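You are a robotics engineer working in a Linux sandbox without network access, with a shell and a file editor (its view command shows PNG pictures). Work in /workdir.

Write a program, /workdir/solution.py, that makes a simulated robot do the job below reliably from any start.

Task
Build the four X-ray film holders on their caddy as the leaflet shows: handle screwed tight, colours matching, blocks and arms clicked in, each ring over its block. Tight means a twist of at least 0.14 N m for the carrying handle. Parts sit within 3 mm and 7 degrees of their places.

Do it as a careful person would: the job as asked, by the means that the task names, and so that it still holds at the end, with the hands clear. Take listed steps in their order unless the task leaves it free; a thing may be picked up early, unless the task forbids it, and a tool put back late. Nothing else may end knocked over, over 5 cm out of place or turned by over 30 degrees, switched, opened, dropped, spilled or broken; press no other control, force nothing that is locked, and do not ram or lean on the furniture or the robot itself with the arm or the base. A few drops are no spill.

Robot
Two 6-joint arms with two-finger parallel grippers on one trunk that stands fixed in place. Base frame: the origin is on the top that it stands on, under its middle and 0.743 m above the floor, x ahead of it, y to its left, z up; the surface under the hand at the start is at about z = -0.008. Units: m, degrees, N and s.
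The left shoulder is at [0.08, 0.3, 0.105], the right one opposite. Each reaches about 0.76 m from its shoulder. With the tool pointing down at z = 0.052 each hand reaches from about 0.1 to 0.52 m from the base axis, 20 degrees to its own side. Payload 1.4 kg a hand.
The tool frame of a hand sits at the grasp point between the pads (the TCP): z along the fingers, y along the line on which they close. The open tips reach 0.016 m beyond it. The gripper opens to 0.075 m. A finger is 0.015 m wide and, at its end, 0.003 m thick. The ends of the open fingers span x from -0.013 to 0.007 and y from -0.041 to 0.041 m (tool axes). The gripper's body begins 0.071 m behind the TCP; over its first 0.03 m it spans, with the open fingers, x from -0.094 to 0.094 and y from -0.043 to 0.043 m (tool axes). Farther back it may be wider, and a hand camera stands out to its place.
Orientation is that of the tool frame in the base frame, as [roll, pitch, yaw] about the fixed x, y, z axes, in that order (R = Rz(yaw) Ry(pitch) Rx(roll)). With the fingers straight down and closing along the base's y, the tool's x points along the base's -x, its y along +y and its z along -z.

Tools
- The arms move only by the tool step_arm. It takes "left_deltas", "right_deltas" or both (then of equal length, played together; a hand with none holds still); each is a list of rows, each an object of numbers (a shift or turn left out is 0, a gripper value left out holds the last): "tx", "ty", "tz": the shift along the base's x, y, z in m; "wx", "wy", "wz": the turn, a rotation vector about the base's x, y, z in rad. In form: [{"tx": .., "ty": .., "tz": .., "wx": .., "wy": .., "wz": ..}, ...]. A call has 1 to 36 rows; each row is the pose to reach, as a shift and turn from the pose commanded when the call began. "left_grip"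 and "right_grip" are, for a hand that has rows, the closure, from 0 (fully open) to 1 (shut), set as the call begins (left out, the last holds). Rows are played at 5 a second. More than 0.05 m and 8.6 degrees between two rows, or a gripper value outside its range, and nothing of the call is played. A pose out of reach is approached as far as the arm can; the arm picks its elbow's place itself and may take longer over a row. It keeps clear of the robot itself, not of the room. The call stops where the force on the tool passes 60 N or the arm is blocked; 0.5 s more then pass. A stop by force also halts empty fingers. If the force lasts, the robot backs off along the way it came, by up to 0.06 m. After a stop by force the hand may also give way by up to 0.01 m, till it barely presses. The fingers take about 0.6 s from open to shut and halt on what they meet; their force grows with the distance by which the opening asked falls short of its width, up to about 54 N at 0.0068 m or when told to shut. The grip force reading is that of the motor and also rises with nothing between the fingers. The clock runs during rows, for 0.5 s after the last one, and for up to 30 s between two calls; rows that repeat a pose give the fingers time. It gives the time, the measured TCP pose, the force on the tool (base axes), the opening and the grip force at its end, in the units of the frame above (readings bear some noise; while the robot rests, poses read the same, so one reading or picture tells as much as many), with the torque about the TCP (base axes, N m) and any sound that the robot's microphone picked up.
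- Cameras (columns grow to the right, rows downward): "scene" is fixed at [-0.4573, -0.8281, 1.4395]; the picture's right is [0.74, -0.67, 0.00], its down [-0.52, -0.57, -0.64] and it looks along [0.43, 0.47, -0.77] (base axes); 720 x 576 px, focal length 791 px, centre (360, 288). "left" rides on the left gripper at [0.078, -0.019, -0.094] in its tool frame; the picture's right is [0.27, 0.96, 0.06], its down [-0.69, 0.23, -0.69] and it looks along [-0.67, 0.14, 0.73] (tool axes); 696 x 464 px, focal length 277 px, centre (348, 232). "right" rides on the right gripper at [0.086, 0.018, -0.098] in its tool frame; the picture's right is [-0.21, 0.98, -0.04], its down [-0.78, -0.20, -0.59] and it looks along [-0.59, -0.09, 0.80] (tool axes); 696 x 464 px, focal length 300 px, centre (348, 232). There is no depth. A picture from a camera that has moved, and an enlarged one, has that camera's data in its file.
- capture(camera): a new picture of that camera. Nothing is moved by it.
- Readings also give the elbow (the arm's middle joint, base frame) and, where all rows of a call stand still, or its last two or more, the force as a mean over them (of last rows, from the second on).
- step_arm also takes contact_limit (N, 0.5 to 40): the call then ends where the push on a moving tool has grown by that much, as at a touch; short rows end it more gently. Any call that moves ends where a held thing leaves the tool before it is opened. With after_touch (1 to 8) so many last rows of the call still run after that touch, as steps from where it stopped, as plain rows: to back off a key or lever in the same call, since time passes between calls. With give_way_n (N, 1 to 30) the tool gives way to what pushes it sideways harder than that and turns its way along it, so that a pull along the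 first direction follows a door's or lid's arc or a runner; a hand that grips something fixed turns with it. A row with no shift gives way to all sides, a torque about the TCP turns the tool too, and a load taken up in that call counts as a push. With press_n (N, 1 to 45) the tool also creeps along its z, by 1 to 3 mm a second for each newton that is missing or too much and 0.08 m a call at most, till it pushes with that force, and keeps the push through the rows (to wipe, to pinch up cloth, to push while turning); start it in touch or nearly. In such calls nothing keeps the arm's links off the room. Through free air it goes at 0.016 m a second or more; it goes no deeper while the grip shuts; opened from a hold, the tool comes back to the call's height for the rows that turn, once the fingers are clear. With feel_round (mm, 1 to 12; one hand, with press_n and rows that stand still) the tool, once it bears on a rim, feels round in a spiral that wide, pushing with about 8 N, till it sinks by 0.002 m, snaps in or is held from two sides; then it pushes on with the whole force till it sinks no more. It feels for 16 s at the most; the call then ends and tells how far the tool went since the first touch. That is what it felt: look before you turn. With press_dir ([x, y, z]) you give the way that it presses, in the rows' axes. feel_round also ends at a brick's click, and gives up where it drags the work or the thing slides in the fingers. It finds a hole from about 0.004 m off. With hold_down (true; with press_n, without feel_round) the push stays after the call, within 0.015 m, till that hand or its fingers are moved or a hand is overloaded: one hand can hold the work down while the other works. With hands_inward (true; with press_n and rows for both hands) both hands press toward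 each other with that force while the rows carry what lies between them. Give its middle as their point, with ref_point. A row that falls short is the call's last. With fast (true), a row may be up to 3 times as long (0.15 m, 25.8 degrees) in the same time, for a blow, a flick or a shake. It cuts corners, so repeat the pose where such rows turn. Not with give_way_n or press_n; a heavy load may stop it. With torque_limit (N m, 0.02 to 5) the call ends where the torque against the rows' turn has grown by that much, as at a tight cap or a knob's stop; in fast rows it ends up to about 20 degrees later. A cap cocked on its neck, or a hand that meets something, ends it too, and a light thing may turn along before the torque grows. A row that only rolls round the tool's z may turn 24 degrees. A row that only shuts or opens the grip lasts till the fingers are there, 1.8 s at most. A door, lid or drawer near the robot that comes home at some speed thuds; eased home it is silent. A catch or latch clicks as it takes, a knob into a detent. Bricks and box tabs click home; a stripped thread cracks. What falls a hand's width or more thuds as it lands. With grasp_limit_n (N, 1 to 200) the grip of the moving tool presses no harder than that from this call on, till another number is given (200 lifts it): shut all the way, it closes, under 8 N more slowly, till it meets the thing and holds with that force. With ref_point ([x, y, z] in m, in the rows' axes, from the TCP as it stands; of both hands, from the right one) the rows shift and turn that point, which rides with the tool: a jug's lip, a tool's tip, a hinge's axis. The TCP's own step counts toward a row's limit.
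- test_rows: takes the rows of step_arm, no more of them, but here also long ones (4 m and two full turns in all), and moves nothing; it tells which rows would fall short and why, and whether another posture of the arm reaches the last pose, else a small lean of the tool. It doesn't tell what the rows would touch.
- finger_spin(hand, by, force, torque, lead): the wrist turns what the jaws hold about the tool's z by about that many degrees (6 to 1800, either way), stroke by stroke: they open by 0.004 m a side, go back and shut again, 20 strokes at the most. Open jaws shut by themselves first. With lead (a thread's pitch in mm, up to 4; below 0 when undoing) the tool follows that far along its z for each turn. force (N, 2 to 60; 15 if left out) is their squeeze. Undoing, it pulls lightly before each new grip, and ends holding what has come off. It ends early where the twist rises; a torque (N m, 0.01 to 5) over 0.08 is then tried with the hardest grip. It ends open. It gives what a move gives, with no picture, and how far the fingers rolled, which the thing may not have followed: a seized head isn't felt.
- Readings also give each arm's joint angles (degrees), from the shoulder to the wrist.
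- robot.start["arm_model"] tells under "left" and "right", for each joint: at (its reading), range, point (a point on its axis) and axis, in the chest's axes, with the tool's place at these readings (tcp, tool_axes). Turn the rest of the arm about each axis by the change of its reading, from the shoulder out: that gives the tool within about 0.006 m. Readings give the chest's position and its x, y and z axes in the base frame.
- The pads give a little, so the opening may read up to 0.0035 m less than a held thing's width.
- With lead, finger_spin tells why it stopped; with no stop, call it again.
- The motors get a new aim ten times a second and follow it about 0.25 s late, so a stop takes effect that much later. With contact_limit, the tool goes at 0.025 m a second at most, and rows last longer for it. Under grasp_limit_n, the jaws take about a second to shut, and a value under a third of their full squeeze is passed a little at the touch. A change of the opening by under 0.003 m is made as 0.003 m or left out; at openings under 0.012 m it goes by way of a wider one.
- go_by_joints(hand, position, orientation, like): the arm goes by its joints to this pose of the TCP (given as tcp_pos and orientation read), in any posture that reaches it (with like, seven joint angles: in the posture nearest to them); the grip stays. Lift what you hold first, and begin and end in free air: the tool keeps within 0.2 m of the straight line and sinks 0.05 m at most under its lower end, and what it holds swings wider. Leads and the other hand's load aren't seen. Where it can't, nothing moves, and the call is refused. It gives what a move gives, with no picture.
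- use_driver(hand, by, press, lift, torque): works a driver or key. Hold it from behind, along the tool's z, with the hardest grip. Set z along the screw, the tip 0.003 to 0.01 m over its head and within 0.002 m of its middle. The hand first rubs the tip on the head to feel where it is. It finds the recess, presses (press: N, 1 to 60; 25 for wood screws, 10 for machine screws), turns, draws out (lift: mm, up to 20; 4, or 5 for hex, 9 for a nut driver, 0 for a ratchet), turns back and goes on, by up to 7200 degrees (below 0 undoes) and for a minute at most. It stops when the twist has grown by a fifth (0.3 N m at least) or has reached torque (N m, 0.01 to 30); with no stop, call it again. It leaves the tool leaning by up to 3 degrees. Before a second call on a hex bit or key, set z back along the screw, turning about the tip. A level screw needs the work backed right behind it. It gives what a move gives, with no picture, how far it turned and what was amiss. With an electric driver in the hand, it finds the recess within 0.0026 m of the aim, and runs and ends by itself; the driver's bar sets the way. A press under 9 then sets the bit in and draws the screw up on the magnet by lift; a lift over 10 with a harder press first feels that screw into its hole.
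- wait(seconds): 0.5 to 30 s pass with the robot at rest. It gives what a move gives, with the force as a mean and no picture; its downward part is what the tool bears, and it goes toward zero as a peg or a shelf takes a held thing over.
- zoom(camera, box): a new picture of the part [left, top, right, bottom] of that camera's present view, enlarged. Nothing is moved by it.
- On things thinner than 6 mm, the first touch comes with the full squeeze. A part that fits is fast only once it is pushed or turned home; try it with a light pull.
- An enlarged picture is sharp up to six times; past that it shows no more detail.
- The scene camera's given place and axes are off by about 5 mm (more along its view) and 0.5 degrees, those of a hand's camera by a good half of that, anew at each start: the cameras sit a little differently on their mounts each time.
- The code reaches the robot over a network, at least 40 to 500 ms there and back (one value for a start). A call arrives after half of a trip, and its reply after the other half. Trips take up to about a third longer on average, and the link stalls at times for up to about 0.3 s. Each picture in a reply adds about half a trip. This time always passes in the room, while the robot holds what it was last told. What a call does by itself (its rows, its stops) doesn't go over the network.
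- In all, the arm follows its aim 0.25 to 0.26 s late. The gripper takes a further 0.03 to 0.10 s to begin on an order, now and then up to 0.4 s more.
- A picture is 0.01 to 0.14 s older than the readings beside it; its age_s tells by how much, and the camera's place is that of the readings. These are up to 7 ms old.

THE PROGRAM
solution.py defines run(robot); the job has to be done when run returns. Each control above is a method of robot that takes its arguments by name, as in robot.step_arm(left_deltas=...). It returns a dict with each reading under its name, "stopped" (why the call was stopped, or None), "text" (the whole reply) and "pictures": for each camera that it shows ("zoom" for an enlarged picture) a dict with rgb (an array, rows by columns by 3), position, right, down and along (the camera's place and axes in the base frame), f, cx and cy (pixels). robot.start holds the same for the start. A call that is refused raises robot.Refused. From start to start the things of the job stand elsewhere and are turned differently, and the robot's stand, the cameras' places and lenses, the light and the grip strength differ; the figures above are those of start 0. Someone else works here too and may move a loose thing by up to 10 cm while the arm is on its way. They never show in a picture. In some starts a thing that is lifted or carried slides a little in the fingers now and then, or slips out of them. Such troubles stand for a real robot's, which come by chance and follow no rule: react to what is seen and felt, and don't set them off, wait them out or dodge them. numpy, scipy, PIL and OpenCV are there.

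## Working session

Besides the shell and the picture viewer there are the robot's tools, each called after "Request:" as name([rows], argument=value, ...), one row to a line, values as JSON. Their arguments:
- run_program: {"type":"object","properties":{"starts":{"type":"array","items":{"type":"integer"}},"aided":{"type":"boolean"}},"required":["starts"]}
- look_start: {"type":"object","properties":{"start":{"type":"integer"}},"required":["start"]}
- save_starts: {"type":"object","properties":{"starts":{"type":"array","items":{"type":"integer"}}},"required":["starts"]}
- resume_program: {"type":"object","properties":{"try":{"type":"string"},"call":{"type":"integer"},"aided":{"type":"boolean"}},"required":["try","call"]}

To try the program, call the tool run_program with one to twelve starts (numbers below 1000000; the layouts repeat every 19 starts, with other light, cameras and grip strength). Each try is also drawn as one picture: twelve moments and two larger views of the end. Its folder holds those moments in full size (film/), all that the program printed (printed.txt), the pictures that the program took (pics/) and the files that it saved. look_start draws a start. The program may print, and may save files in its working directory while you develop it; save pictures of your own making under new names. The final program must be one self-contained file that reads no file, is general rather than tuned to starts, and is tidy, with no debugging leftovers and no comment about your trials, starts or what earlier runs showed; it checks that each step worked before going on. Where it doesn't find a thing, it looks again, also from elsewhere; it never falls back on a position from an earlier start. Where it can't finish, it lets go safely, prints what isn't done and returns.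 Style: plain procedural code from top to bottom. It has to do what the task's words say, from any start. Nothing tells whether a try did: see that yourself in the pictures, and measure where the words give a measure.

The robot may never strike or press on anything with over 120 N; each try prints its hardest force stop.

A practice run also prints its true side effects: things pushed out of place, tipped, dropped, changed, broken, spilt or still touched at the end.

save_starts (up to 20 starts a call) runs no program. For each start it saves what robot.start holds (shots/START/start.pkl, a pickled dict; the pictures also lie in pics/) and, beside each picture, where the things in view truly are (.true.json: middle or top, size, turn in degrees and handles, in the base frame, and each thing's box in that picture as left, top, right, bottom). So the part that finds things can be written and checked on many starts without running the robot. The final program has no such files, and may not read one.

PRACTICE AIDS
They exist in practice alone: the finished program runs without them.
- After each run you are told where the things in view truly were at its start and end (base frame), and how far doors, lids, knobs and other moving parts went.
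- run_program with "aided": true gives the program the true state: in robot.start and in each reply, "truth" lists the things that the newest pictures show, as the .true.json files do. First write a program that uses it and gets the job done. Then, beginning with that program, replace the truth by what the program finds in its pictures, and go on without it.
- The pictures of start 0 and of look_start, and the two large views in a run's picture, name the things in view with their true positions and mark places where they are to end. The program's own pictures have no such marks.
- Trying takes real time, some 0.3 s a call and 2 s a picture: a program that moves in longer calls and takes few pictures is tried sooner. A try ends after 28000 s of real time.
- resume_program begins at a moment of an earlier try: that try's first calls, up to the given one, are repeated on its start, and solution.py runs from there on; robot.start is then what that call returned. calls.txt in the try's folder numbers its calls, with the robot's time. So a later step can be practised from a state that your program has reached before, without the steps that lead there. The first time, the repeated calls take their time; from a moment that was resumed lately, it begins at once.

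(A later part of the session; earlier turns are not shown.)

```bash
cd /workdir/dev; wc -l src/*.py; cat src/00_head.py src/10_kin.py src/20_shape.py src/25_models.py
```

```text
    81 src/00_head.py
    91 src/10_kin.py
    51 src/20_shape.py
   120 src/25_models.py
   165 src/30_vision.py
   130 src/40_room.py
   140 src/50_motion.py
   137 src/60_look.py
    74 src/65_calib.py
   248 src/70_find.py
   136 src/75_start.py
   252 src/80_plan.py
    78 src/85_touch.py
   120 src/88_check.py
   136 src/90_steps.py
    68 src/92_screw.py
   167 src/95_main.py
  2194 total
"""Builds the four X-ray film holders on their caddy, in the order of the leaflet."""
import itertools
import re

import cv2
import numpy as np
from scipy.optimize import least_squares
from scipy.spatial import ConvexHull
from scipy.spatial.transform import Rotation

HANDS = ("left", "right")
OTHER = {"left": "right", "right": "left"}
ORDER = ("handle", "green block", "red block", "yellow block", "blue block", "yellow arm", "blue arm", "green arm", "red arm",
         "yellow ring", "blue ring", "green ring", "red ring")
MM = 0.001
DEG = np.pi / 180
X, Y, Z = np.eye(3)

DICE = np.random.default_rng(0)
S = {}          # state of the run: the robot, its last reply, both arms and the things seen


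class Setback(Exception):
    """A step did not work; the part has to be looked for and tried anew."""


# ---------------------------------------------------------------- poses

def unit(v):
    return v / np.linalg.norm(v, axis=-1, keepdims=True)


def pose(p=(0, 0, 0), R=np.eye(3)):
    p, R = np.asarray(p, float), np.asarray(R, float)
    T = np.zeros(np.broadcast_shapes(p.shape[:-1], R.shape[:-2]) + (4, 4))
    T[..., :3, :3], T[..., :3, 3], T[..., 3, 3] = R, p, 1
    return T


def turn(axis, angle):
    """Pose (or stack of poses) that turns about a unit axis through the origin."""
    a = np.asarray(angle, float)[..., None, None]
    K = np.zeros((4, 4))
    K[:3, :3] = [[0, -axis[2], axis[1]], [axis[2], 0, -axis[0]], [-axis[1], axis[0], 0]]
    return np.eye(4) + np.sin(a) * K + (1 - np.cos(a)) * (K @ K)


def inv(T):
    Rt = np.swapaxes(T[..., :3, :3], -1, -2)
    return pose(-(Rt @ T[..., :3, 3:])[..., 0], Rt)


def place(T, points):
    """Points given in the frame T, in the frame that T is given in."""
    points = np.asarray(points, float)
    if points.ndim == 1:
        return T[..., :3, :3] @ points + T[..., :3, 3]
    return points @ np.swapaxes(T[..., :3, :3], -1, -2) + T[..., None, :3, 3]


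def nudged(T, d):
    """T shifted by d[:3] and turned about its own origin by the rotation vector d[3:]."""
    d = np.asarray(d, float)
    return pose(T[..., :3, 3] + d[..., :3], Rotation.from_rotvec(d[..., 3:]).as_matrix() @ T[..., :3, :3])


def offset(T, origin):
    """The nudge that takes origin to T."""
    R = T[..., :3, :3] @ np.swapaxes(origin[..., :3, :3], -1, -2)
    w = Rotation.from_matrix(R.reshape(-1, 3, 3)).as_rotvec().reshape(R.shape[:-1])
    return np.concatenate([T[..., :3, 3] - origin[..., :3, 3], w], -1)


def raised(T, height):
    return pose(np.multiply.outer(height, Z)) @ T


def norm(v):
    return np.linalg.norm(v, axis=-1)


# ---------------------------------------------------------------- kinematics

SHOULDER_OUT, UPPER_ARM, FOREARM, WRIST_LINK = 0.02, 0.264, (0.245, 0, 0.06), 0.074
WRIST_IN_TOOL = np.array([-0.044, 0, -0.1663])
HAND_MIDDLE = np.array([-0.04, 0, -0.11])
LINKS = [pose(p) for p in ((0, 0, 0), (SHOULDER_OUT, 0, 0), (0, 0, UPPER_ARM), FOREARM,
                           (WRIST_LINK, 0, 0), (0, 0, 0))]
AXES = (Z, Y, Y, Y, Z, X)
FLANGE = turn(Y, 90 * DEG) @ pose(-WRIST_IN_TOOL)
WEIGHT_PLAY = np.array([0, 0, 0, 0.1, 0.17, 0]) * DEG
BACKLASH = np.array([0.14, 0.03, 0, 0.01, 0.04, 0.02]) * DEG
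USED_JOINTS = [0, 1, 3, 4, 5, 6]


def angles_of(hand, degrees):
    """Joint readings as right-handed angles about AXES."""
    s = -1 if hand == "left" else 1
    used = np.asarray(degrees, float)[..., USED_JOINTS]
    return (used - [0, 0, 90, 0, 90, 0]) * [s, 1, 1, 1, -s, s] * DEG


def link_frames(hand, q):
    """The frames of the six links and of the tool."""
    frames, T = [], S[hand]["base"]
    for i in range(6):
        T = T @ LINKS[i] @ turn(AXES[i], q[..., i])
        frames.append(T)
    return frames + [T @ FLANGE]


def forward(hand, q):
    return link_frames(hand, q)[-1]


def inverse(hand, T):
    """Elbow-up joint angles for tool poses; NaN where the arm is too short."""
    T = inv(S[hand]["base"]) @ T
    w = place(T, WRIST_IN_TOOL)
    q1 = np.arctan2(w[..., 1], w[..., 0])
    R = (turn(Z, -q1) @ T @ inv(FLANGE))[..., :3, :3]
    pitch = np.arctan2(-R[..., 2, 0], R[..., 0, 0])
    pitch = np.where(pitch < -2, pitch + 2 * np.pi, pitch)
    q5 = np.arcsin(np.clip(R[..., 1, 0], -1, 1))
    q6 = np.arctan2(-R[..., 1, 2], R[..., 1, 1])
    r = np.hypot(w[..., 0], w[..., 1]) - SHOULDER_OUT - WRIST_LINK * np.cos(pitch)
    z = w[..., 2] + WRIST_LINK * np.sin(pitch)
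    fore, kink = norm(FOREARM), np.arctan2(FOREARM[0], FOREARM[2])
    cosine = (r * r + z * z - UPPER_ARM ** 2 - fore ** 2) / (2 * UPPER_ARM * fore)
    bend = np.arccos(np.where(np.abs(cosine) < 1, cosine, np.nan))
    q2 = np.arctan2(r, z) - np.arctan2(fore * np.sin(bend), UPPER_ARM + fore * np.cos(bend))
    q3 = bend - kink
    return np.stack([q1, q2, q3, pitch - q2 - q3, q5, q6], -1)


def joint_room(hand, q):
    """How far the joints are from their ends; negative where a posture can't be taken."""
    low, high = S[hand]["limits"]
    return np.nan_to_num(np.minimum(q - low, high - q).min(-1), nan=-1.0)


def jacobian(hand, q):
    frames = link_frames(hand, q)
    tcp = frames[-1][..., :3, 3]
    axes = [F[..., :3, :3] @ a for F, a in zip(frames, AXES)]
    return np.stack([np.concatenate([np.cross(a, tcp - F[..., :3, 3]), a], -1)
                     for F, a in zip(frames, axes)], -1)


def pose_as_read(hand, motors):
    """The tool's pose as the robot itself reckons it."""
    return S[hand]["nominal base"] @ inv(S[hand]["base"]) @ forward(hand, motors)


def read_joints(hand, reply):
    """The motors' angles, sharpened with the finer reading of the tool's position."""
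    q = angles_of(hand, reply[hand + "_joint angles"])
    R = Rotation.from_euler("xyz", reply[hand + "_orientation"], degrees=True).as_matrix()
    weight = np.repeat([0.1 * DEG / (0.1 * MM), 1], 3)
    A = jacobian(hand, q) * weight[:, None]
    b = offset(pose(reply[hand + "_tcp_pos"], R), pose_as_read(hand, q)) * weight
    return q + np.linalg.solve(A.T @ A + np.eye(6), A.T @ b)


def slip(hand, q):
    """How far the joints differ from their motors: by fixed offsets, and by give and play under the arm's weight."""
    frames = link_frames(hand, q)
    middle = place(frames[-1], HAND_MIDDLE)
    levers = np.stack([np.cross(F[..., :3, :3] @ a, middle - F[..., :3, 3])[..., 2] for F, a in zip(frames, AXES)], -1)
    return S[hand]["offsets"] + S[hand]["give"] * levers - WEIGHT_PLAY * np.tanh(levers / 0.01)


# ---------------------------------------------------------------- shapes

def box(xs, ys, zs, radius=0.0):
    """Corner points of a box, with its edges rounded by the radius."""
    corners = np.array(list(itertools.product(xs, ys, zs)), float)
    inward = np.sign(corners.mean(0) - corners) * radius * (2 - np.sqrt(2))
    return np.unique(np.concatenate([corners + inward * (1 - axis) for axis in (X, Y, Z)]), axis=0)


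def lathe(profile, sides=24):
    """Points of a body of revolution about z, from (radius, z) pairs."""
    a = np.arange(sides) * 2 * np.pi / sides
    return np.concatenate([np.c_[r * np.cos(a), r * np.sin(a), np.full(sides, z)] for r, z in profile])


def shape(solids, scale, spacing=1.2 * MM):
    """A body made of convex solids, each (tone, points in mm): its faces and points along its edges."""
    planes, samples = [], []
    for index, (_, points) in enumerate(solids):
        hull = ConvexHull(np.asarray(points, float))
        faces = hull.equations
        planes.append(faces[np.unique(faces.round(5) + 0.0, axis=0, return_index=True)[1]] * [1, 1, 1, scale * MM])
        for i, k in np.ndindex(hull.neighbors.shape):
            j = hull.neighbors[i, k]
            if i < j and faces[i, :3] @ faces[j, :3] < 0.9999:
                a, b = hull.points[np.delete(hull.simplices[i], k)] * scale * MM
                count = int(np.clip(round(norm(b - a) / spacing), 1, 40))
                samples += [np.r_[a + (b - a) * (n + 0.5) / count, unit(b - a), faces[i, :3], faces[j, :3], index]
                            for n in range(count)]
    samples = np.array(samples)
    corners = [np.asarray(points, float) * scale * MM for _, points in solids]
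    low, high = np.array([c.min(0) for c in corners]), np.array([c.max(0) for c in corners])
    middle = (low.min(0) + high.max(0)) / 2
    return dict(tones=np.array([tone for tone, _ in solids]), corners=corners, points=np.concatenate(corners),
                planes=np.concatenate(planes), first=np.cumsum([0] + [len(p) for p in planes[:-1]]),
                at=samples[:, :3], along=samples[:, 3:6], normals=samples[:, 6:12].reshape(-1, 2, 3),
                owner=samples[:, 12].astype(int), low=low, high=high, middle=middle,
                radius=norm(np.concatenate(corners) - middle).max())


def ray_entry(body, eye, targets, swell=0.0):
    """Where the rays from eye (0) to targets (1) enter each solid of the body; inf where they miss it."""
    normals = body["planes"][:, :3]
    height = normals @ eye + body["planes"][:, 3] - swell
    rate = (targets - eye) @ normals.T
    t = -height / np.where(np.abs(rate) < 1e-12, 1e-12, rate)
    enter = np.maximum.reduceat(np.where(rate <= -1e-12, t, 0), body["first"], axis=1)
    leave = np.minimum.reduceat(np.where(rate > -1e-12, t, np.inf), body["first"], axis=1)
    return np.where(enter < leave, enter, np.inf)


# ---------------------------------------------------------------- the kit and the robot, in mm

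BLOCK_FOOT = {"green": (42, 34), "red": (36, 46), "yellow": (32, 42), "blue": (40, 26)}
CORNER = {"green": (-1, -1), "red": (-1, 1), "yellow": (1, -1), "blue": (1, 1)}
POCKET_AT = np.array([47.0, 55.0])
POST_OUT, POST_TOP, CRANK, COLLAR_TOP, ROD_TOP, PEG = 9.0, 32.0, 38.0, 50.0, 95.0, 13.0
CADDY_THICK, BOARD_THICK, STAND_HIGH, STUD_HIGH = 15.0, 8.0, 15.0, 11.0
BOARD_AT = (0.0, -28.0)
STANDS_AT = ((30.3, 212.3), (100.3, 212.3), (45.3, -281.5), (110.3, -281.5))
PIN_AT = (60.5, 151.5)
# Sections of a finger: z, back and front x, inner and outer y counted from the jaw's face.
FINGER = np.array([(12.8, -4.3, 7.2, -0.7, 1.9), (-12.9, -26.8, 7.1, -0.2, 6.5), (-37.1, -45.4, 7.2, 1.5, 16.5),
                   (-49.1, -62, 7.2, 1.6, 21.5)])


def block_solids(colour):
    x, y = np.array(BLOCK_FOOT[colour]) / 2
    return [(colour, box((-x, x), (-y, y), (0, 4))),
            (colour, box((POST_OUT - 6.5, POST_OUT + 6.5), (-10, 10), (1, POST_TOP - 0.4), 0.4))]


def square(x, half, zs, radius=0.0):
    return box((x - half, x + half), (-half, half), zs, radius)


def arm_solids(colour):
    return [(colour, box((-7, 7), (-8, 8), (0, 16), 1.8)),
            (colour, square(CRANK, 5.5, (COLLAR_TOP - 5, COLLAR_TOP), 1.2)),
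            ("steel", box((6, CRANK), (-2.5, 2.5), (0, 5))),
            ("steel", np.r_[square(CRANK, 2.5, (0, ROD_TOP - 4)), square(CRANK, 1.15, (ROD_TOP,))]),
            ("steel", np.r_[square(0, 2.5, (1, 2.5 - PEG)), square(0, 1.2, (-PEG,))])]


def ring_solids(colour):
    middle, angles = -POST_OUT - CRANK, np.linspace(0, 2 * np.pi, 33)
    wall = [[(middle + r * np.cos(a), r * np.sin(a), z) for r in (28, 34) for a in pair for z in (0, 5)]
            for pair in zip(angles, angles[1:])]
    return [(colour, points) for points in [square(0, 6.9, (0, 13.7)), box((middle + 32, -6), (-6, 6), (0, 5))] + wall]


def handle_solids():
    return [("steel", lathe([(11, 0), (11, 3.5), (7.5, 9.4)], 96)), ("steel", lathe([(5.2, 8), (5.2, 116)])),
            ("dark", lathe([(12, 115.5), (14, 117.5), (14, 130), (12, 132)]))]


def caddy_solids():
    arc = np.linspace(0, np.pi / 2, 4)
    plate = [(sx * (70 + r * np.cos(a)), sy * (85 + r * np.sin(a)), z) for sx, sy in CORNER.values() for a in arc
             for r, z in ((18.5, 0), (20, -1.5), (20, -11), (18.5, -12.5))]
    solids = [("white", plate), ("steel", lathe([(3, 0), (3, STUD_HIGH - 1), (2.5, STUD_HIGH)], 12))]
    rim = [(0, 0), (2.8, 0), (2.8, 4.8), (1.4, 4.8), (0, 1.1)]
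    for colour, corner in CORNER.items():
        y, x = np.array(BLOCK_FOOT[colour]) / 2 + 0.6
        middle = np.r_[POCKET_AT * corner, 0]
        for side in (1, -1):
            solids.append((colour, middle + [(end * (x + 2.8), side * (y + u), z) for u, z in rim for end in (1, -1)]))
            solids.append((colour, middle + [(side * (x + u), end * y, z) for u, z in rim for end in (1, -1)]))
    return solids


def stand_solids():
    return [("white", box((-14, 52), (-12, 12), (-STAND_HIGH, 0))), ("steel", square(0, 2.9, (-0.01, 0.01)))]


def finger_solids(opening):
    sections = [[box((back, front), (side * (opening / 2 + inner), side * (opening / 2 + outer)), (z,))
                 for z, back, front, inner, outer in FINGER] for side in (1, -1)]
    return ([("dark", np.r_[a, b]) for finger in sections for a, b in zip(finger, finger[1:])]
            + [("unseen", box((-95, 9), (side * opening / 2, side * (opening / 2 + 29)), (-70, -47))) for side in (1, -1)]
            + [("unseen", box((-93, 12), (-48, 48), (-90, -59)))])


def bulk(*boxes):
    """A body that only matters as something in the way."""
    return shape([("unseen", box(*b)) for b in boxes], 1.0, 1.0)


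LINK_BULK = {1: bulk(((-40, 40), (-45, 45), (-40, 304))), 2: bulk(((-40, 280), (-38, 38), (20, 100))),
             3: bulk(((-35, 110), (-40, 40), (-35, 95))),
             6: bulk(((-95, 12), (-66, 66), (-90, 12)), ((-76, -12), (-32, 32), (-195, -90)),
                     ((-12, 104), (-35, 35), (-128, -78)))}


def beads(first, last, count):
    """A row of balls: x, y, z, radius."""
    return np.linspace(first, last, count) * MM


LINK_BALLS = {1: beads((0, 0, 170, 40), (0, 0, 264, 50), 3), 2: beads((20, 0, 55, 42), (245, 0, 60, 42), 7),
              3: np.r_[beads((74, 0, 0, 36), (74, 0, 62, 38), 3), beads((30, 0, 45, 40), (30, 0, 45, 40), 1)]}


def hand_balls(hand, opening):
    """Balls that fill the gripper and its camera, in the tool's frame."""
    rows = []
    for z, count in ((10, 3), (5, 3), (0, 4), (-6, 4), (-13, 4), (-21, 4), (-31, 4), (-42, 4)):
        back, front, inner, outer = (np.interp(-z, -FINGER[:, 0], column) for column in FINGER[:, 1:].T)
        y, r = opening / MM / 2 + (inner + outer) / 2, (outer - inner) / 2
        rows += [beads((back + r, side * y, z, r), (front - 0.8 * r, side * y, z, r), count) for side in (1, -1)]
    for side in (1, -1):
        y = side * (opening / MM / 2 + 13)
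        rows += [beads((-82, y, -59, 12), (-3, y, -57, 12), 6), beads((-77, side * 29, -73, 16), (-8, side * 29, -73, 16), 4)]
    lens = S[hand]["mount"][:3, 3] / MM - 9 * S[hand]["mount"][:3, 2]
    rows += [beads((-77, 0, -74, 16), (-8, 0, -74, 16), 4), beads((-44, 0, -100, 32), (-44, 0, -166, 34), 3),
             beads((-5, 0, -120, 14), (*lens[:2] - [8, 0], -118, 12), 6), beads((*lens, 18), (*lens, 18), 1)]
    return np.concatenate(rows)


def body_balls(body):
    """Balls along the edges of a body's solids."""
    rows = []
    for low, high in zip(body["low"], body["high"]):
        r = min((high - low).min() / 2, 5 * MM)
        counts = np.where(high - low < 12 * MM, 1, np.ceil((high - low - 2 * r) / (9 * MM)) + 1).astype(int)
        grid = [np.linspace(a + r, b - r, n) if n > 1 else [(a + b) / 2] for a, b, n in zip(low, high, counts)]
        r = max([r] + list((high - low)[counts == 1] / 2))
        rows += [(*p, r) for p in itertools.product(*grid)]
    return np.array(rows)
```

```bash
cd /workdir/dev; cat src/30_vision.py src/40_room.py src/50_motion.py
```

```text
# ---------------------------------------------------------------- pictures

HUES = {"red": 0, "yellow": 48, "green": 130, "blue": 218}


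def prepared(shot, camera):
    """A picture with its camera's pose, brightness and colour coordinates."""
    rgb = cv2.GaussianBlur(shot["rgb"].astype(np.float32), (0, 0), 0.9)
    few = rgb[::6, ::6].reshape(-1, 3)
    plain = few[np.ptp(few, axis=1) < 0.35 * few.max(1)]
    if len(plain) > 100:
        rgb *= (plain.mean() / plain.mean(0)) ** 0.7
    r, g, b = cv2.split(rgb)
    layers = cv2.merge([r - (g + b) / 2, (g - b) * 0.866, np.maximum(np.maximum(r, g), b), (r + g + b) / 3])
    return dict(layers=layers, camera=camera, f=shot["f"], centre=np.array([shot["cx"], shot["cy"]]) - 0.5,
                size=np.array(rgb.shape[1::-1]))


def colour_of(layers, hue):
    """Chroma along a hue, and the saturation of that hue alone."""
    c, s = np.cos(hue * DEG), np.sin(hue * DEG)
    chroma = layers[..., 0] * c + layers[..., 1] * s
    astray = np.abs(layers[..., 1] * c - layers[..., 0] * s)
    pure = chroma - 2.5 * np.maximum(astray - 0.3 * chroma, 0)
    return chroma, np.maximum(pure, 0) / (layers[..., 2] + 8)


def project(picture, points):
    """Pixels and depths of points."""
    local = place(inv(picture["camera"]), points)
    depth = np.maximum(local[..., 2], 1e-4)
    return local[..., :2] / depth[..., None] * picture["f"] + picture["centre"], depth


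def in_frame(picture, pixels, border=0):
    return ((pixels >= border) & (pixels <= picture["size"] - 1 - border)).all(-1)


def sight_line(picture, pixels):
    flat = (np.asarray(pixels, float) - picture["centre"]) / picture["f"]
    return unit(np.concatenate([flat, np.ones_like(flat[..., :1])], -1)) @ picture["camera"][:3, :3].T


def sample(image, pixels):
    pixels = pixels.astype(np.float32)
    return cv2.remap(image, pixels[..., 0], pixels[..., 1], cv2.INTER_LINEAR, borderMode=cv2.BORDER_REPLICATE)


def hidden(eye, points, screens, tones=None):
    """Which points lie behind one of the screens (body, pose, swell), or before one of their own tone."""
    covered = np.zeros(len(points), bool)
    rays = points - eye
    reach = norm(rays)
    for body, T, swell in screens:
        aside = norm(np.cross(rays, place(T, body["middle"]) - eye)) / reach
        near = np.flatnonzero(~covered & (aside < body["radius"] + 2 * swell))
        if len(near):
            back = inv(T)
            entry = ray_entry(body, place(back, eye), place(back, points[near]), swell)
            blocked = entry < (1 - (1.5 * MM + swell) / reach[near])[:, None]
            if tones is not None:
                blocked |= np.isfinite(entry) & (tones[near, None] == body["tones"])
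            covered[near] = blocked.any(1)
    return covered


def outline(picture, body, T, screens, most=500):
    """The body's edge points that the picture shows: indices, outward directions, which are creases."""
    eye = picture["camera"][:3, 3]
    rays = unit(body["at"] - place(inv(T), eye))
    facing = -np.einsum("nkc,nc->nk", body["normals"], rays)
    tones = body["tones"][body["owner"]]
    sharp = np.einsum("nc,nc->n", body["normals"][:, 0], body["normals"][:, 1]) < 0.3
    crease = (facing.min(1) > 0.15) & sharp & (tones == "steel")
    index = np.flatnonzero(((facing[:, 0] * facing[:, 1] < 0) | crease) & (tones != "unseen"))
    index = index[in_frame(picture, project(picture, place(T, body["at"][index]))[0], 3)]
    index = index[::len(index) // most + 1]
    outward = unit(np.cross(body["along"][index], rays[index]))
    outward *= np.where(np.einsum("nc,nc->n", outward, body["normals"][index].sum(1)) < 0, -1, 1)[:, None]
    beside = place(T, body["at"][index] + 0.4 * MM * outward)
    seen = ~hidden(eye, beside, [(body, T, 0.0)] + screens, np.where(crease[index], "", tones[index]))
    return index[seen], outward[seen], crease[index[seen]]


def edge_profiles(picture, body, T, screens, reach, coloured_only=False):
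    """Along the normal of each visible edge point, how much the picture looks like that edge."""
    index, outward, crease = outline(picture, body, T, screens)
    tones = body["tones"][body["owner"][index]]
    hue = np.array([HUES.get(tone, -1) for tone in tones], float)
    if coloured_only and (hue >= 0).sum() > 12:
        index, outward, crease, tones, hue = (a[hue >= 0] for a in (index, outward, crease, tones, hue))
    if len(index) < 6:
        return None
    points = body["at"][index]
    pixels, depth = project(picture, place(T, points))
    tangent = project(picture, place(T, points + 1e-4 * body["along"][index]))[0] - pixels
    normal = unit(tangent[:, ::-1] * [1, -1] + 1e-12)
    away = project(picture, place(T, points + 1e-4 * outward))[0] - pixels
    normal *= np.where((normal * away).sum(1) < 0, -1, 1)[:, None]
    grain = np.median(depth) / picture["f"]
    half = int(np.clip(reach / grain, 3, 70))
    steps = np.arange(-half - 3, half + 4)
    strip = pixels[:, None] + steps[:, None] * normal[:, None]
    sideways = normal[:, None, ::-1] * [1.5, -1.5]
    layers = sum(sample(picture["layers"], strip + k * sideways) for k in (-1, 0, 1)) / 3
    chroma, purity = colour_of(layers, hue[:, None])
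    chroma_drop = np.maximum(chroma[:, 2:-4] - chroma[:, 4:-2], 0)
    inner, outer = purity[:, :-6], purity[:, 6:]
    border = np.clip((inner - 1.3 * outer - 0.02) / 0.15, 0, 1) * np.clip((inner - 0.08) / 0.14, 0, 1)
    change = layers[:, 2:-4] - layers[:, 4:-2]
    contrast = np.where((tones == "white")[:, None], np.maximum(change[..., 3], 0),
                        norm(change * [0.5, 0.5, 0, 1]))
    slope = np.where(hue[:, None] >= 0, chroma_drop, contrast)
    strength = np.where(hue[:, None] >= 0, border * slope / (slope + 6), slope ** 2 / (slope ** 2 + 25))
    before, here, after = slope[:, :-2], slope[:, 1:-1], slope[:, 2:]
    peak = (here >= before) & (here > after)
    where = steps[4:-4] + 0.5 * (after - before) / np.where(peak, 2 * here - before - after, np.inf)
    return dict(picture=picture, points=points, pixels=pixels, normal=normal, where=where, grain=grain, half=half,
                strength=strength[:, 1:-1] * peak, tones=tones, crease=crease, owner=body["owner"][index])


def edge_errors(edges, T, width):
    """Each edge point's distance in pixels from its likeliest edge, its weight, and its slopes by a nudge."""
    picture = edges["picture"]
    points = place(T, edges["points"])
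    pixels, depth = project(picture, points)
    gaps = edges["where"] - ((pixels - edges["pixels"]) * edges["normal"]).sum(1)[:, None]
    merit = edges["strength"] / (1 + (gaps / width) ** 2) ** 2
    best = (np.arange(len(gaps)), merit.argmax(1))
    lean = -((pixels - picture["centre"]) * edges["normal"]).sum(1)
    slope = np.c_[edges["normal"] * picture["f"], lean] / depth[:, None] @ picture["camera"][:3, :3].T
    return gaps[best], merit[best], np.c_[slope, np.cross(points - T[:3, 3], slope)]


def fit(views, body, T, reach, doubt, prior=None):
    """Moves a body until its edges lie on those in the views, each a picture and its screens.

    doubt gives how far the pose may lie from the prior, as six nudges. Returns the pose, the
    share of the outline that was found, and the information that the pictures hold on the pose."""
    prior = T if prior is None else prior
    stiffness = np.diag(1 / np.asarray(doubt, float) ** 2)
    reaches = [reach]
    while reaches[-1] > 1.0 * MM:
        reaches.append(reaches[-1] * 0.6)
    for reach in reaches + [reaches[-1]]:
        found = [edge_profiles(picture, body, T, screens, reach, reach > 2.5 * MM) for picture, screens in views]
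        found = [edges for edges in found if edges]
        if not found:
            return T, 0.0, np.zeros((6, 6))
        for narrowing in (1.0, 0.7, 0.5, 0.35):
            information, pull = np.zeros((6, 6)), np.zeros(6)
            for edges in found:
                width = max(edges["half"] * narrowing, 1.3)
                gap, weight, slope = edge_errors(edges, T, width)
                weight = weight / (1.5 + 0.5 * width) ** 2
                information += slope.T @ (slope * weight[:, None])
                pull += slope.T @ (gap * weight)
            T = nudged(T, np.linalg.solve(information + stiffness, pull - stiffness @ offset(T, prior)))
    hits = []
    for edges in found:
        gap, weight, _ = edge_errors(edges, T, max(2.0, 0.5 * MM / edges["grain"]))
        hits.append(weight[~edges["crease"]] > 0.15)
    return T, np.concatenate(hits).mean(), information


# ---------------------------------------------------------------- the room

FAR = 30 * MM           # gaps are not told apart beyond this
TRAVEL_GAP = 10 * MM


def add_thing(name, body, T, **facts):
    S["things"][name] = dict(name=name, body=body, T=T, **facts)
    return S["things"][name]


def arm_bulk(hand, q=None):
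    frames = link_frames(hand, S[hand]["q"] if q is None else q)
    return [(body, frames[k]) for k, body in LINK_BULK.items()]


def standing(skip=()):
    """Body and pose of everything whose place is known."""
    return [(t["body"], t["T"]) for t in S["things"].values() if t["T"] is not None and t["name"] not in skip]


def gaps_to(obstacles, centres, radii):
    """The least gap between each set of balls and the obstacles."""
    least = np.full(len(centres), FAR)
    flat, radii = centres.reshape(-1, 3), np.broadcast_to(radii, centres.shape[:2]).ravel()
    order = np.argsort(flat[:, 2] - radii)
    flat, radii, owner = flat[order], radii[order], order // centres.shape[1]
    bottoms = flat[:, 2] - radii
    for body, T in obstacles:
        count = np.searchsorted(bottoms, place(T, body["points"])[:, 2].max() + FAR)
        apart = flat[:count] - place(T, body["middle"])
        near = np.flatnonzero(np.einsum("nc,nc->n", apart, apart) < (body["radius"] + radii[:count] + FAR) ** 2)
        if len(near):
            local = place(inv(T), flat[near]).astype(np.float32)
            gap = np.full(len(near), np.inf)
            for low, high in zip(body["low"].astype(np.float32), body["high"].astype(np.float32)):
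                out = np.maximum(low - local, local - high)
                beyond = np.maximum(out, 0)
                deepest = np.maximum(np.maximum(out[:, 0], out[:, 1]), out[:, 2])
                gap = np.minimum(gap, np.sqrt(np.einsum("nc,nc->n", beyond, beyond)) + np.minimum(deepest, 0))
            np.minimum.at(least, owner[near], gap - radii[near])
    return least


def tool_balls(hand, opening, load=None):
    """The hand's balls, the larger the farther they lie from the fingertips, and those of a load (body, pose)."""
    balls = hand_balls(hand, opening)
    balls[:, 3] += 0.03 * norm(balls[:, :3] - 0.01 * Z)
    if load is not None:
        carried = body_balls(load[0])
        balls = np.r_[balls, np.c_[place(load[1], carried[:, :3]), carried[:, 3] + 5 * MM]]
    return balls


def clearance(hand, q, balls, obstacles):
    """For each posture, the least gap between the arm and the obstacles or its own upper arm."""
    if len(q) > 500:
        return np.concatenate([clearance(hand, q[i:i + 500], balls, obstacles) for i in range(0, len(q), 500)])
    frames = link_frames(hand, q)
    parts = [(k, b + [0, 0, 0, 8 * MM]) for k, b in LINK_BALLS.items()] + [(6, balls)]
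    centres = np.concatenate([place(frames[k], b[:, :3]) for k, b in parts], 1)
    gaps = gaps_to(obstacles, centres, np.concatenate([b[:, 3] for _, b in parts]))
    by_arm = place(inv(frames[1]) @ frames[6], balls[:, :3])
    by_arm[..., 2] -= np.clip(by_arm[..., 2], 0, UPPER_ARM)
    return np.minimum(gaps, (norm(by_arm) - balls[:, 3]).min(-1, initial=1) - 0.039)


def postures(hand, T):
    """Joint angles for tool poses, and how much room each leaves to the joints' ends and to a straight elbow."""
    q = inverse(hand, T)
    return q, joint_room(hand, q - S[hand]["offsets"])


def effort(a, b):
    """About the seconds that a move between two postures takes."""
    return norm((a - b) * [2.2, 2.0, 1.6, 1.4, 1.4, 1.3])


def floor_under(points, skip=()):
    """The height of the table, the board or the caddy under each point."""
    height = np.full(len(points), -1.0)
    for name in {"table", "board", "caddy"} - set(skip):
        body, T = S["things"][name]["body"], S["things"][name]["T"]
        local = place(inv(T), points)[:, :2]
        over = ((local > body["low"][0, :2]) & (local < body["high"][0, :2])).all(1)
        height = np.where(over, np.maximum(height, T[2, 3]), height)
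    return height


def route(hand, goal, balls, obstacles):
    """Postures to pass on a clear way to the goal, or None."""
    start = S[hand]["q"]
    ends = np.minimum(clearance(hand, np.array([start, goal]), balls, obstacles) - 1.5 * MM, TRAVEL_GAP)

    def clear(a, b):
        a, b = np.broadcast_arrays(np.atleast_2d(a), np.atleast_2d(b))
        good = np.ones(len(a), bool)
        for spacing in (0.5, 0.07):
            legs = [np.linspace(a[i], b[i], int(effort(a[i], b[i]) / spacing) + 3)[1:-1] for i in np.flatnonzero(good)]
            if legs:
                q, leg = np.concatenate(legs), np.repeat(np.flatnonzero(good), [len(l) for l in legs])
                need = np.minimum(ends[0] + 0.02 * effort(q, start), ends[1] + 0.02 * effort(q, goal))
                good[leg[clearance(hand, q, balls, obstacles) < np.minimum(need, TRAVEL_GAP + 4 * MM)]] = False
        return good

    if clear(start, goal)[0]:
        return [goal]
    trees = [[[start]], [[goal]]]
    for spread in (0.15, 0.3, 0.15, 0.5, 0.3, 0.7):
        for tree, other in (trees, trees[::-1]):
            stems = [tree[i] for i in DICE.integers(len(tree), size=60)]
            roots = np.array([stem[-1] for stem in stems])
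            lifted = inverse(hand, raised(forward(hand, roots), DICE.uniform(0.01, 0.1, 60)))
            lifted = np.where(np.isnan(lifted).any(1, keepdims=True), roots - [0, 0.1, 0.1, 0.15, 0, 0], lifted)
            pull = DICE.uniform(-0.5, 0.8, (60, 1)).clip(0) * (other[0][0] - roots)
            tips = lifted + pull + spread * DICE.uniform(0, 1, (60, 1)) * DICE.normal([0, -0.5, -0.5, -0.5, 0, 0], 1, (60, 6))
            usable = np.flatnonzero(joint_room(hand, tips - S[hand]["offsets"]) > 0)[:30]
            tree += [stems[i] + [tips[i]] for i in usable[clear(roots[usable], tips[usable])]]
        ways = [a + b[::-1] for a in trees[0] for b in trees[1]]
        joints = [(a[-1], b[-1]) for a in trees[0] for b in trees[1]]
        lengths = np.array([effort(np.array(w[1:]), np.array(w[:-1])).sum() + 0.2 * len(w) for w in ways])
        order = np.argsort(lengths * DICE.uniform(1, 1 + spread, len(ways)))
        for batch in (order[:12], order[12:60]):
            if len(batch):
                open_ways = batch[clear(*np.array([joints[i] for i in batch]).swapaxes(0, 1))]
                if len(open_ways):
                    return ways[min(open_ways, key=lambda i: lengths[i])][1:]
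    return None


# ---------------------------------------------------------------- moving

SHUT, FULL_OPENING = 0.1 * MM, 75 * MM


def listen(reply):
    S["clicked"] |= any(word in (reply.get("heard") or "") for word in ("snap", "click"))
    return reply


def read_arms(reply):
    S["reply"] = listen(reply)
    for hand in HANDS:
        arm = S[hand]
        arm["motors"] = read_joints(hand, reply)
        arm["q"] = arm["motors"] + slip(hand, arm["motors"]) - BACKLASH * arm["heading"]
        arm["opening"] = reply[hand + "_opening"]


def tool_pose(hand):
    return forward(hand, S[hand]["q"])


def hold_still(hand):
    """Sets the command to where the arm is. Rows count from the command, so it has to be known."""
    arm, reply = S[hand], S["reply"]
    arm["command"] = arm["motors"]
    try:
        read_arms(S["robot"].go_by_joints(hand=hand, position=reply[hand + "_tcp_pos"],
                                          orientation=reply[hand + "_orientation"], like=reply[hand + "_joint angles"]))
        arm["adrift"] = bool(S["reply"]["stopped"])
    except S["robot"].Refused:
        arm["adrift"] = True


def play(hand, path, opening=None, **options):
    """Plays postures as rows. Tells whether they were played to their end."""
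    arm = S[hand]
    path = np.array(path)
    path = np.r_[[arm["command"]], np.clip(path - slip(hand, path - slip(hand, path)), *arm["ends"])]
    moves = offset(pose_as_read(hand, path[1:]), pose_as_read(hand, path[:-1]))
    splits = np.maximum(norm(moves[:, :3]) / 0.045, norm(moves[:, 3:]) / (8.2 * DEG)).astype(int)
    path = np.concatenate([np.linspace(a, b, n + 2 + (n > 1))[1:] for a, b, n in zip(path, path[1:], splits)])
    if opening is not None:
        options[hand + "_grip"] = float(np.clip(1 - opening / FULL_OPENING, 0, 1))
    for first in range(0, len(path), 36):
        piece = path[first:first + 36]
        rows = offset(pose_as_read(hand, piece), pose_as_read(hand, arm["command"]))
        for step in np.diff(np.r_[[arm["command"]], piece], axis=0):
            arm["heading"] = np.clip(arm["heading"] + step / (0.5 * DEG), -1, 1)
        options[hand + "_deltas"] = [dict(zip(("tx", "ty", "tz", "wx", "wy", "wz"), row)) for row in rows.tolist()]
        read_arms(S["robot"].step_arm(**options))
        arm["command"] = piece[-1]
        if S["reply"]["stopped"] or re.search(r"out of reach.*\b%d \(row" % len(piece), S["reply"]["text"]):
            S[OTHER[hand]].update(command=S[OTHER[hand]]["motors"], adrift=True)
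            hold_still(hand)
            return False
    return True


def commanded(hand):
    return S[hand]["command"] + slip(hand, S[hand]["command"])


def paced(hand, corners, step):
    """Postures along a way from the commanded one, slowing toward each corner."""
    path, a = [], commanded(hand)
    for b in corners:
        fine = np.linspace(a, b, 41)
        T = forward(hand, fine)
        moves = offset(T[1:], T[:-1])
        load = np.maximum(norm(moves[:, :3]) / step, norm(moves[:, 3:]) / (8 * DEG))
        load = np.r_[0, np.cumsum(np.maximum(load, np.abs(b - a).max() / 40 / (10 * DEG)))]
        marks = np.linspace(0, load[-1], int(load[-1]) + 2)[1:]
        marks = np.r_[0.4 * marks[0], marks[:-1], marks[-1] - 0.3 * marks[0], marks[-1]]
        path += [a + (b - a) * share for share in np.interp(marks, load, np.linspace(0, 1, 41))]
        a = b
    return path


def play_in_air(hand, path, opening=None):
    """Plays postures on which the arm is to touch nothing, so that the joints keep close behind their commands."""
    played = play(hand, path, opening)
    behind = (S[hand]["command"] - S[hand]["motors"]) / DEG
    if S[hand]["adrift"] or np.abs(behind).max() > 4 or behind[1] + behind[2] > 3.4:
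        played &= S[hand]["adrift"]
        hold_still(hand)
    if not played:
        raise Setback("the %s arm did not get where it was sent" % hand)


def moving_balls(hand, opening=None):
    held = S[hand]["held"]
    return tool_balls(hand, S[hand]["opening"] if opening is None else opening, held and (held["body"], held["in_hand"]))


def in_the_way(hand, skip=(), other_posture=None):
    return standing(skip) + arm_bulk(OTHER[hand], other_posture)


def way_out(T):
    """The direction in which the fingers leave a grasp: upward, along the pads."""
    return unit(Z - T[..., :3, 1] * T[..., 2:3, 1] * 0.999)


def back_off(hand, balls, least=0.0):
    """Lifts a hand, as far as it can, by the least height or until the balls on it have room. Tells whether they have."""
    T, heights = tool_pose(hand), np.arange(0, least + 5 * MM if least else 0.105, 6 * MM)
    q, room = postures(hand, pose(np.outer(heights, Z if S[hand]["held"] else way_out(T))) @ T)
    passing, gaps = (clearance(hand, np.nan_to_num(q), b, in_the_way(hand)) for b in (moving_balls(hand), balls))
    open_way = ((room > -DEG) & (passing > min(passing[0] - 3 * MM, 0))).cumprod()
    best = np.argmax(open_way + (heights if least else np.minimum(gaps, TRAVEL_GAP) - 0.03 * heights))
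    if best:
        play(hand, q[:best + 1])
    return gaps[best] > 3 * MM


def travel(hand, goal, opening=None):
    """Goes to a posture through free air, and sets the fingers on the way."""
    openings = [None] if opening is None else np.linspace(S[hand]["opening"], opening, 3)
    balls = np.concatenate([moving_balls(hand, between) for between in openings])
    cramped = not back_off(hand, balls) and opening is not None
    corners = None if cramped else route(hand, goal, balls, in_the_way(hand))
    if corners is None and effort(goal, resting_posture(hand)) > 0:
        park(hand)
        corners = route(hand, goal, balls, in_the_way(hand))
    if corners is None:
        raise Setback("no clear way for the %s arm" % hand)
    play_in_air(hand, paced(hand, corners, 0.035), opening)


def resting_posture(hand):
    return np.array([0.3 * np.sign(S[hand]["base"][1, 3]), -0.15, -0.15, 1.1, 0, 0])


def park(hand):
    if effort(S[hand]["q"], resting_posture(hand)) > 0.4:
        travel(hand, resting_posture(hand))
```

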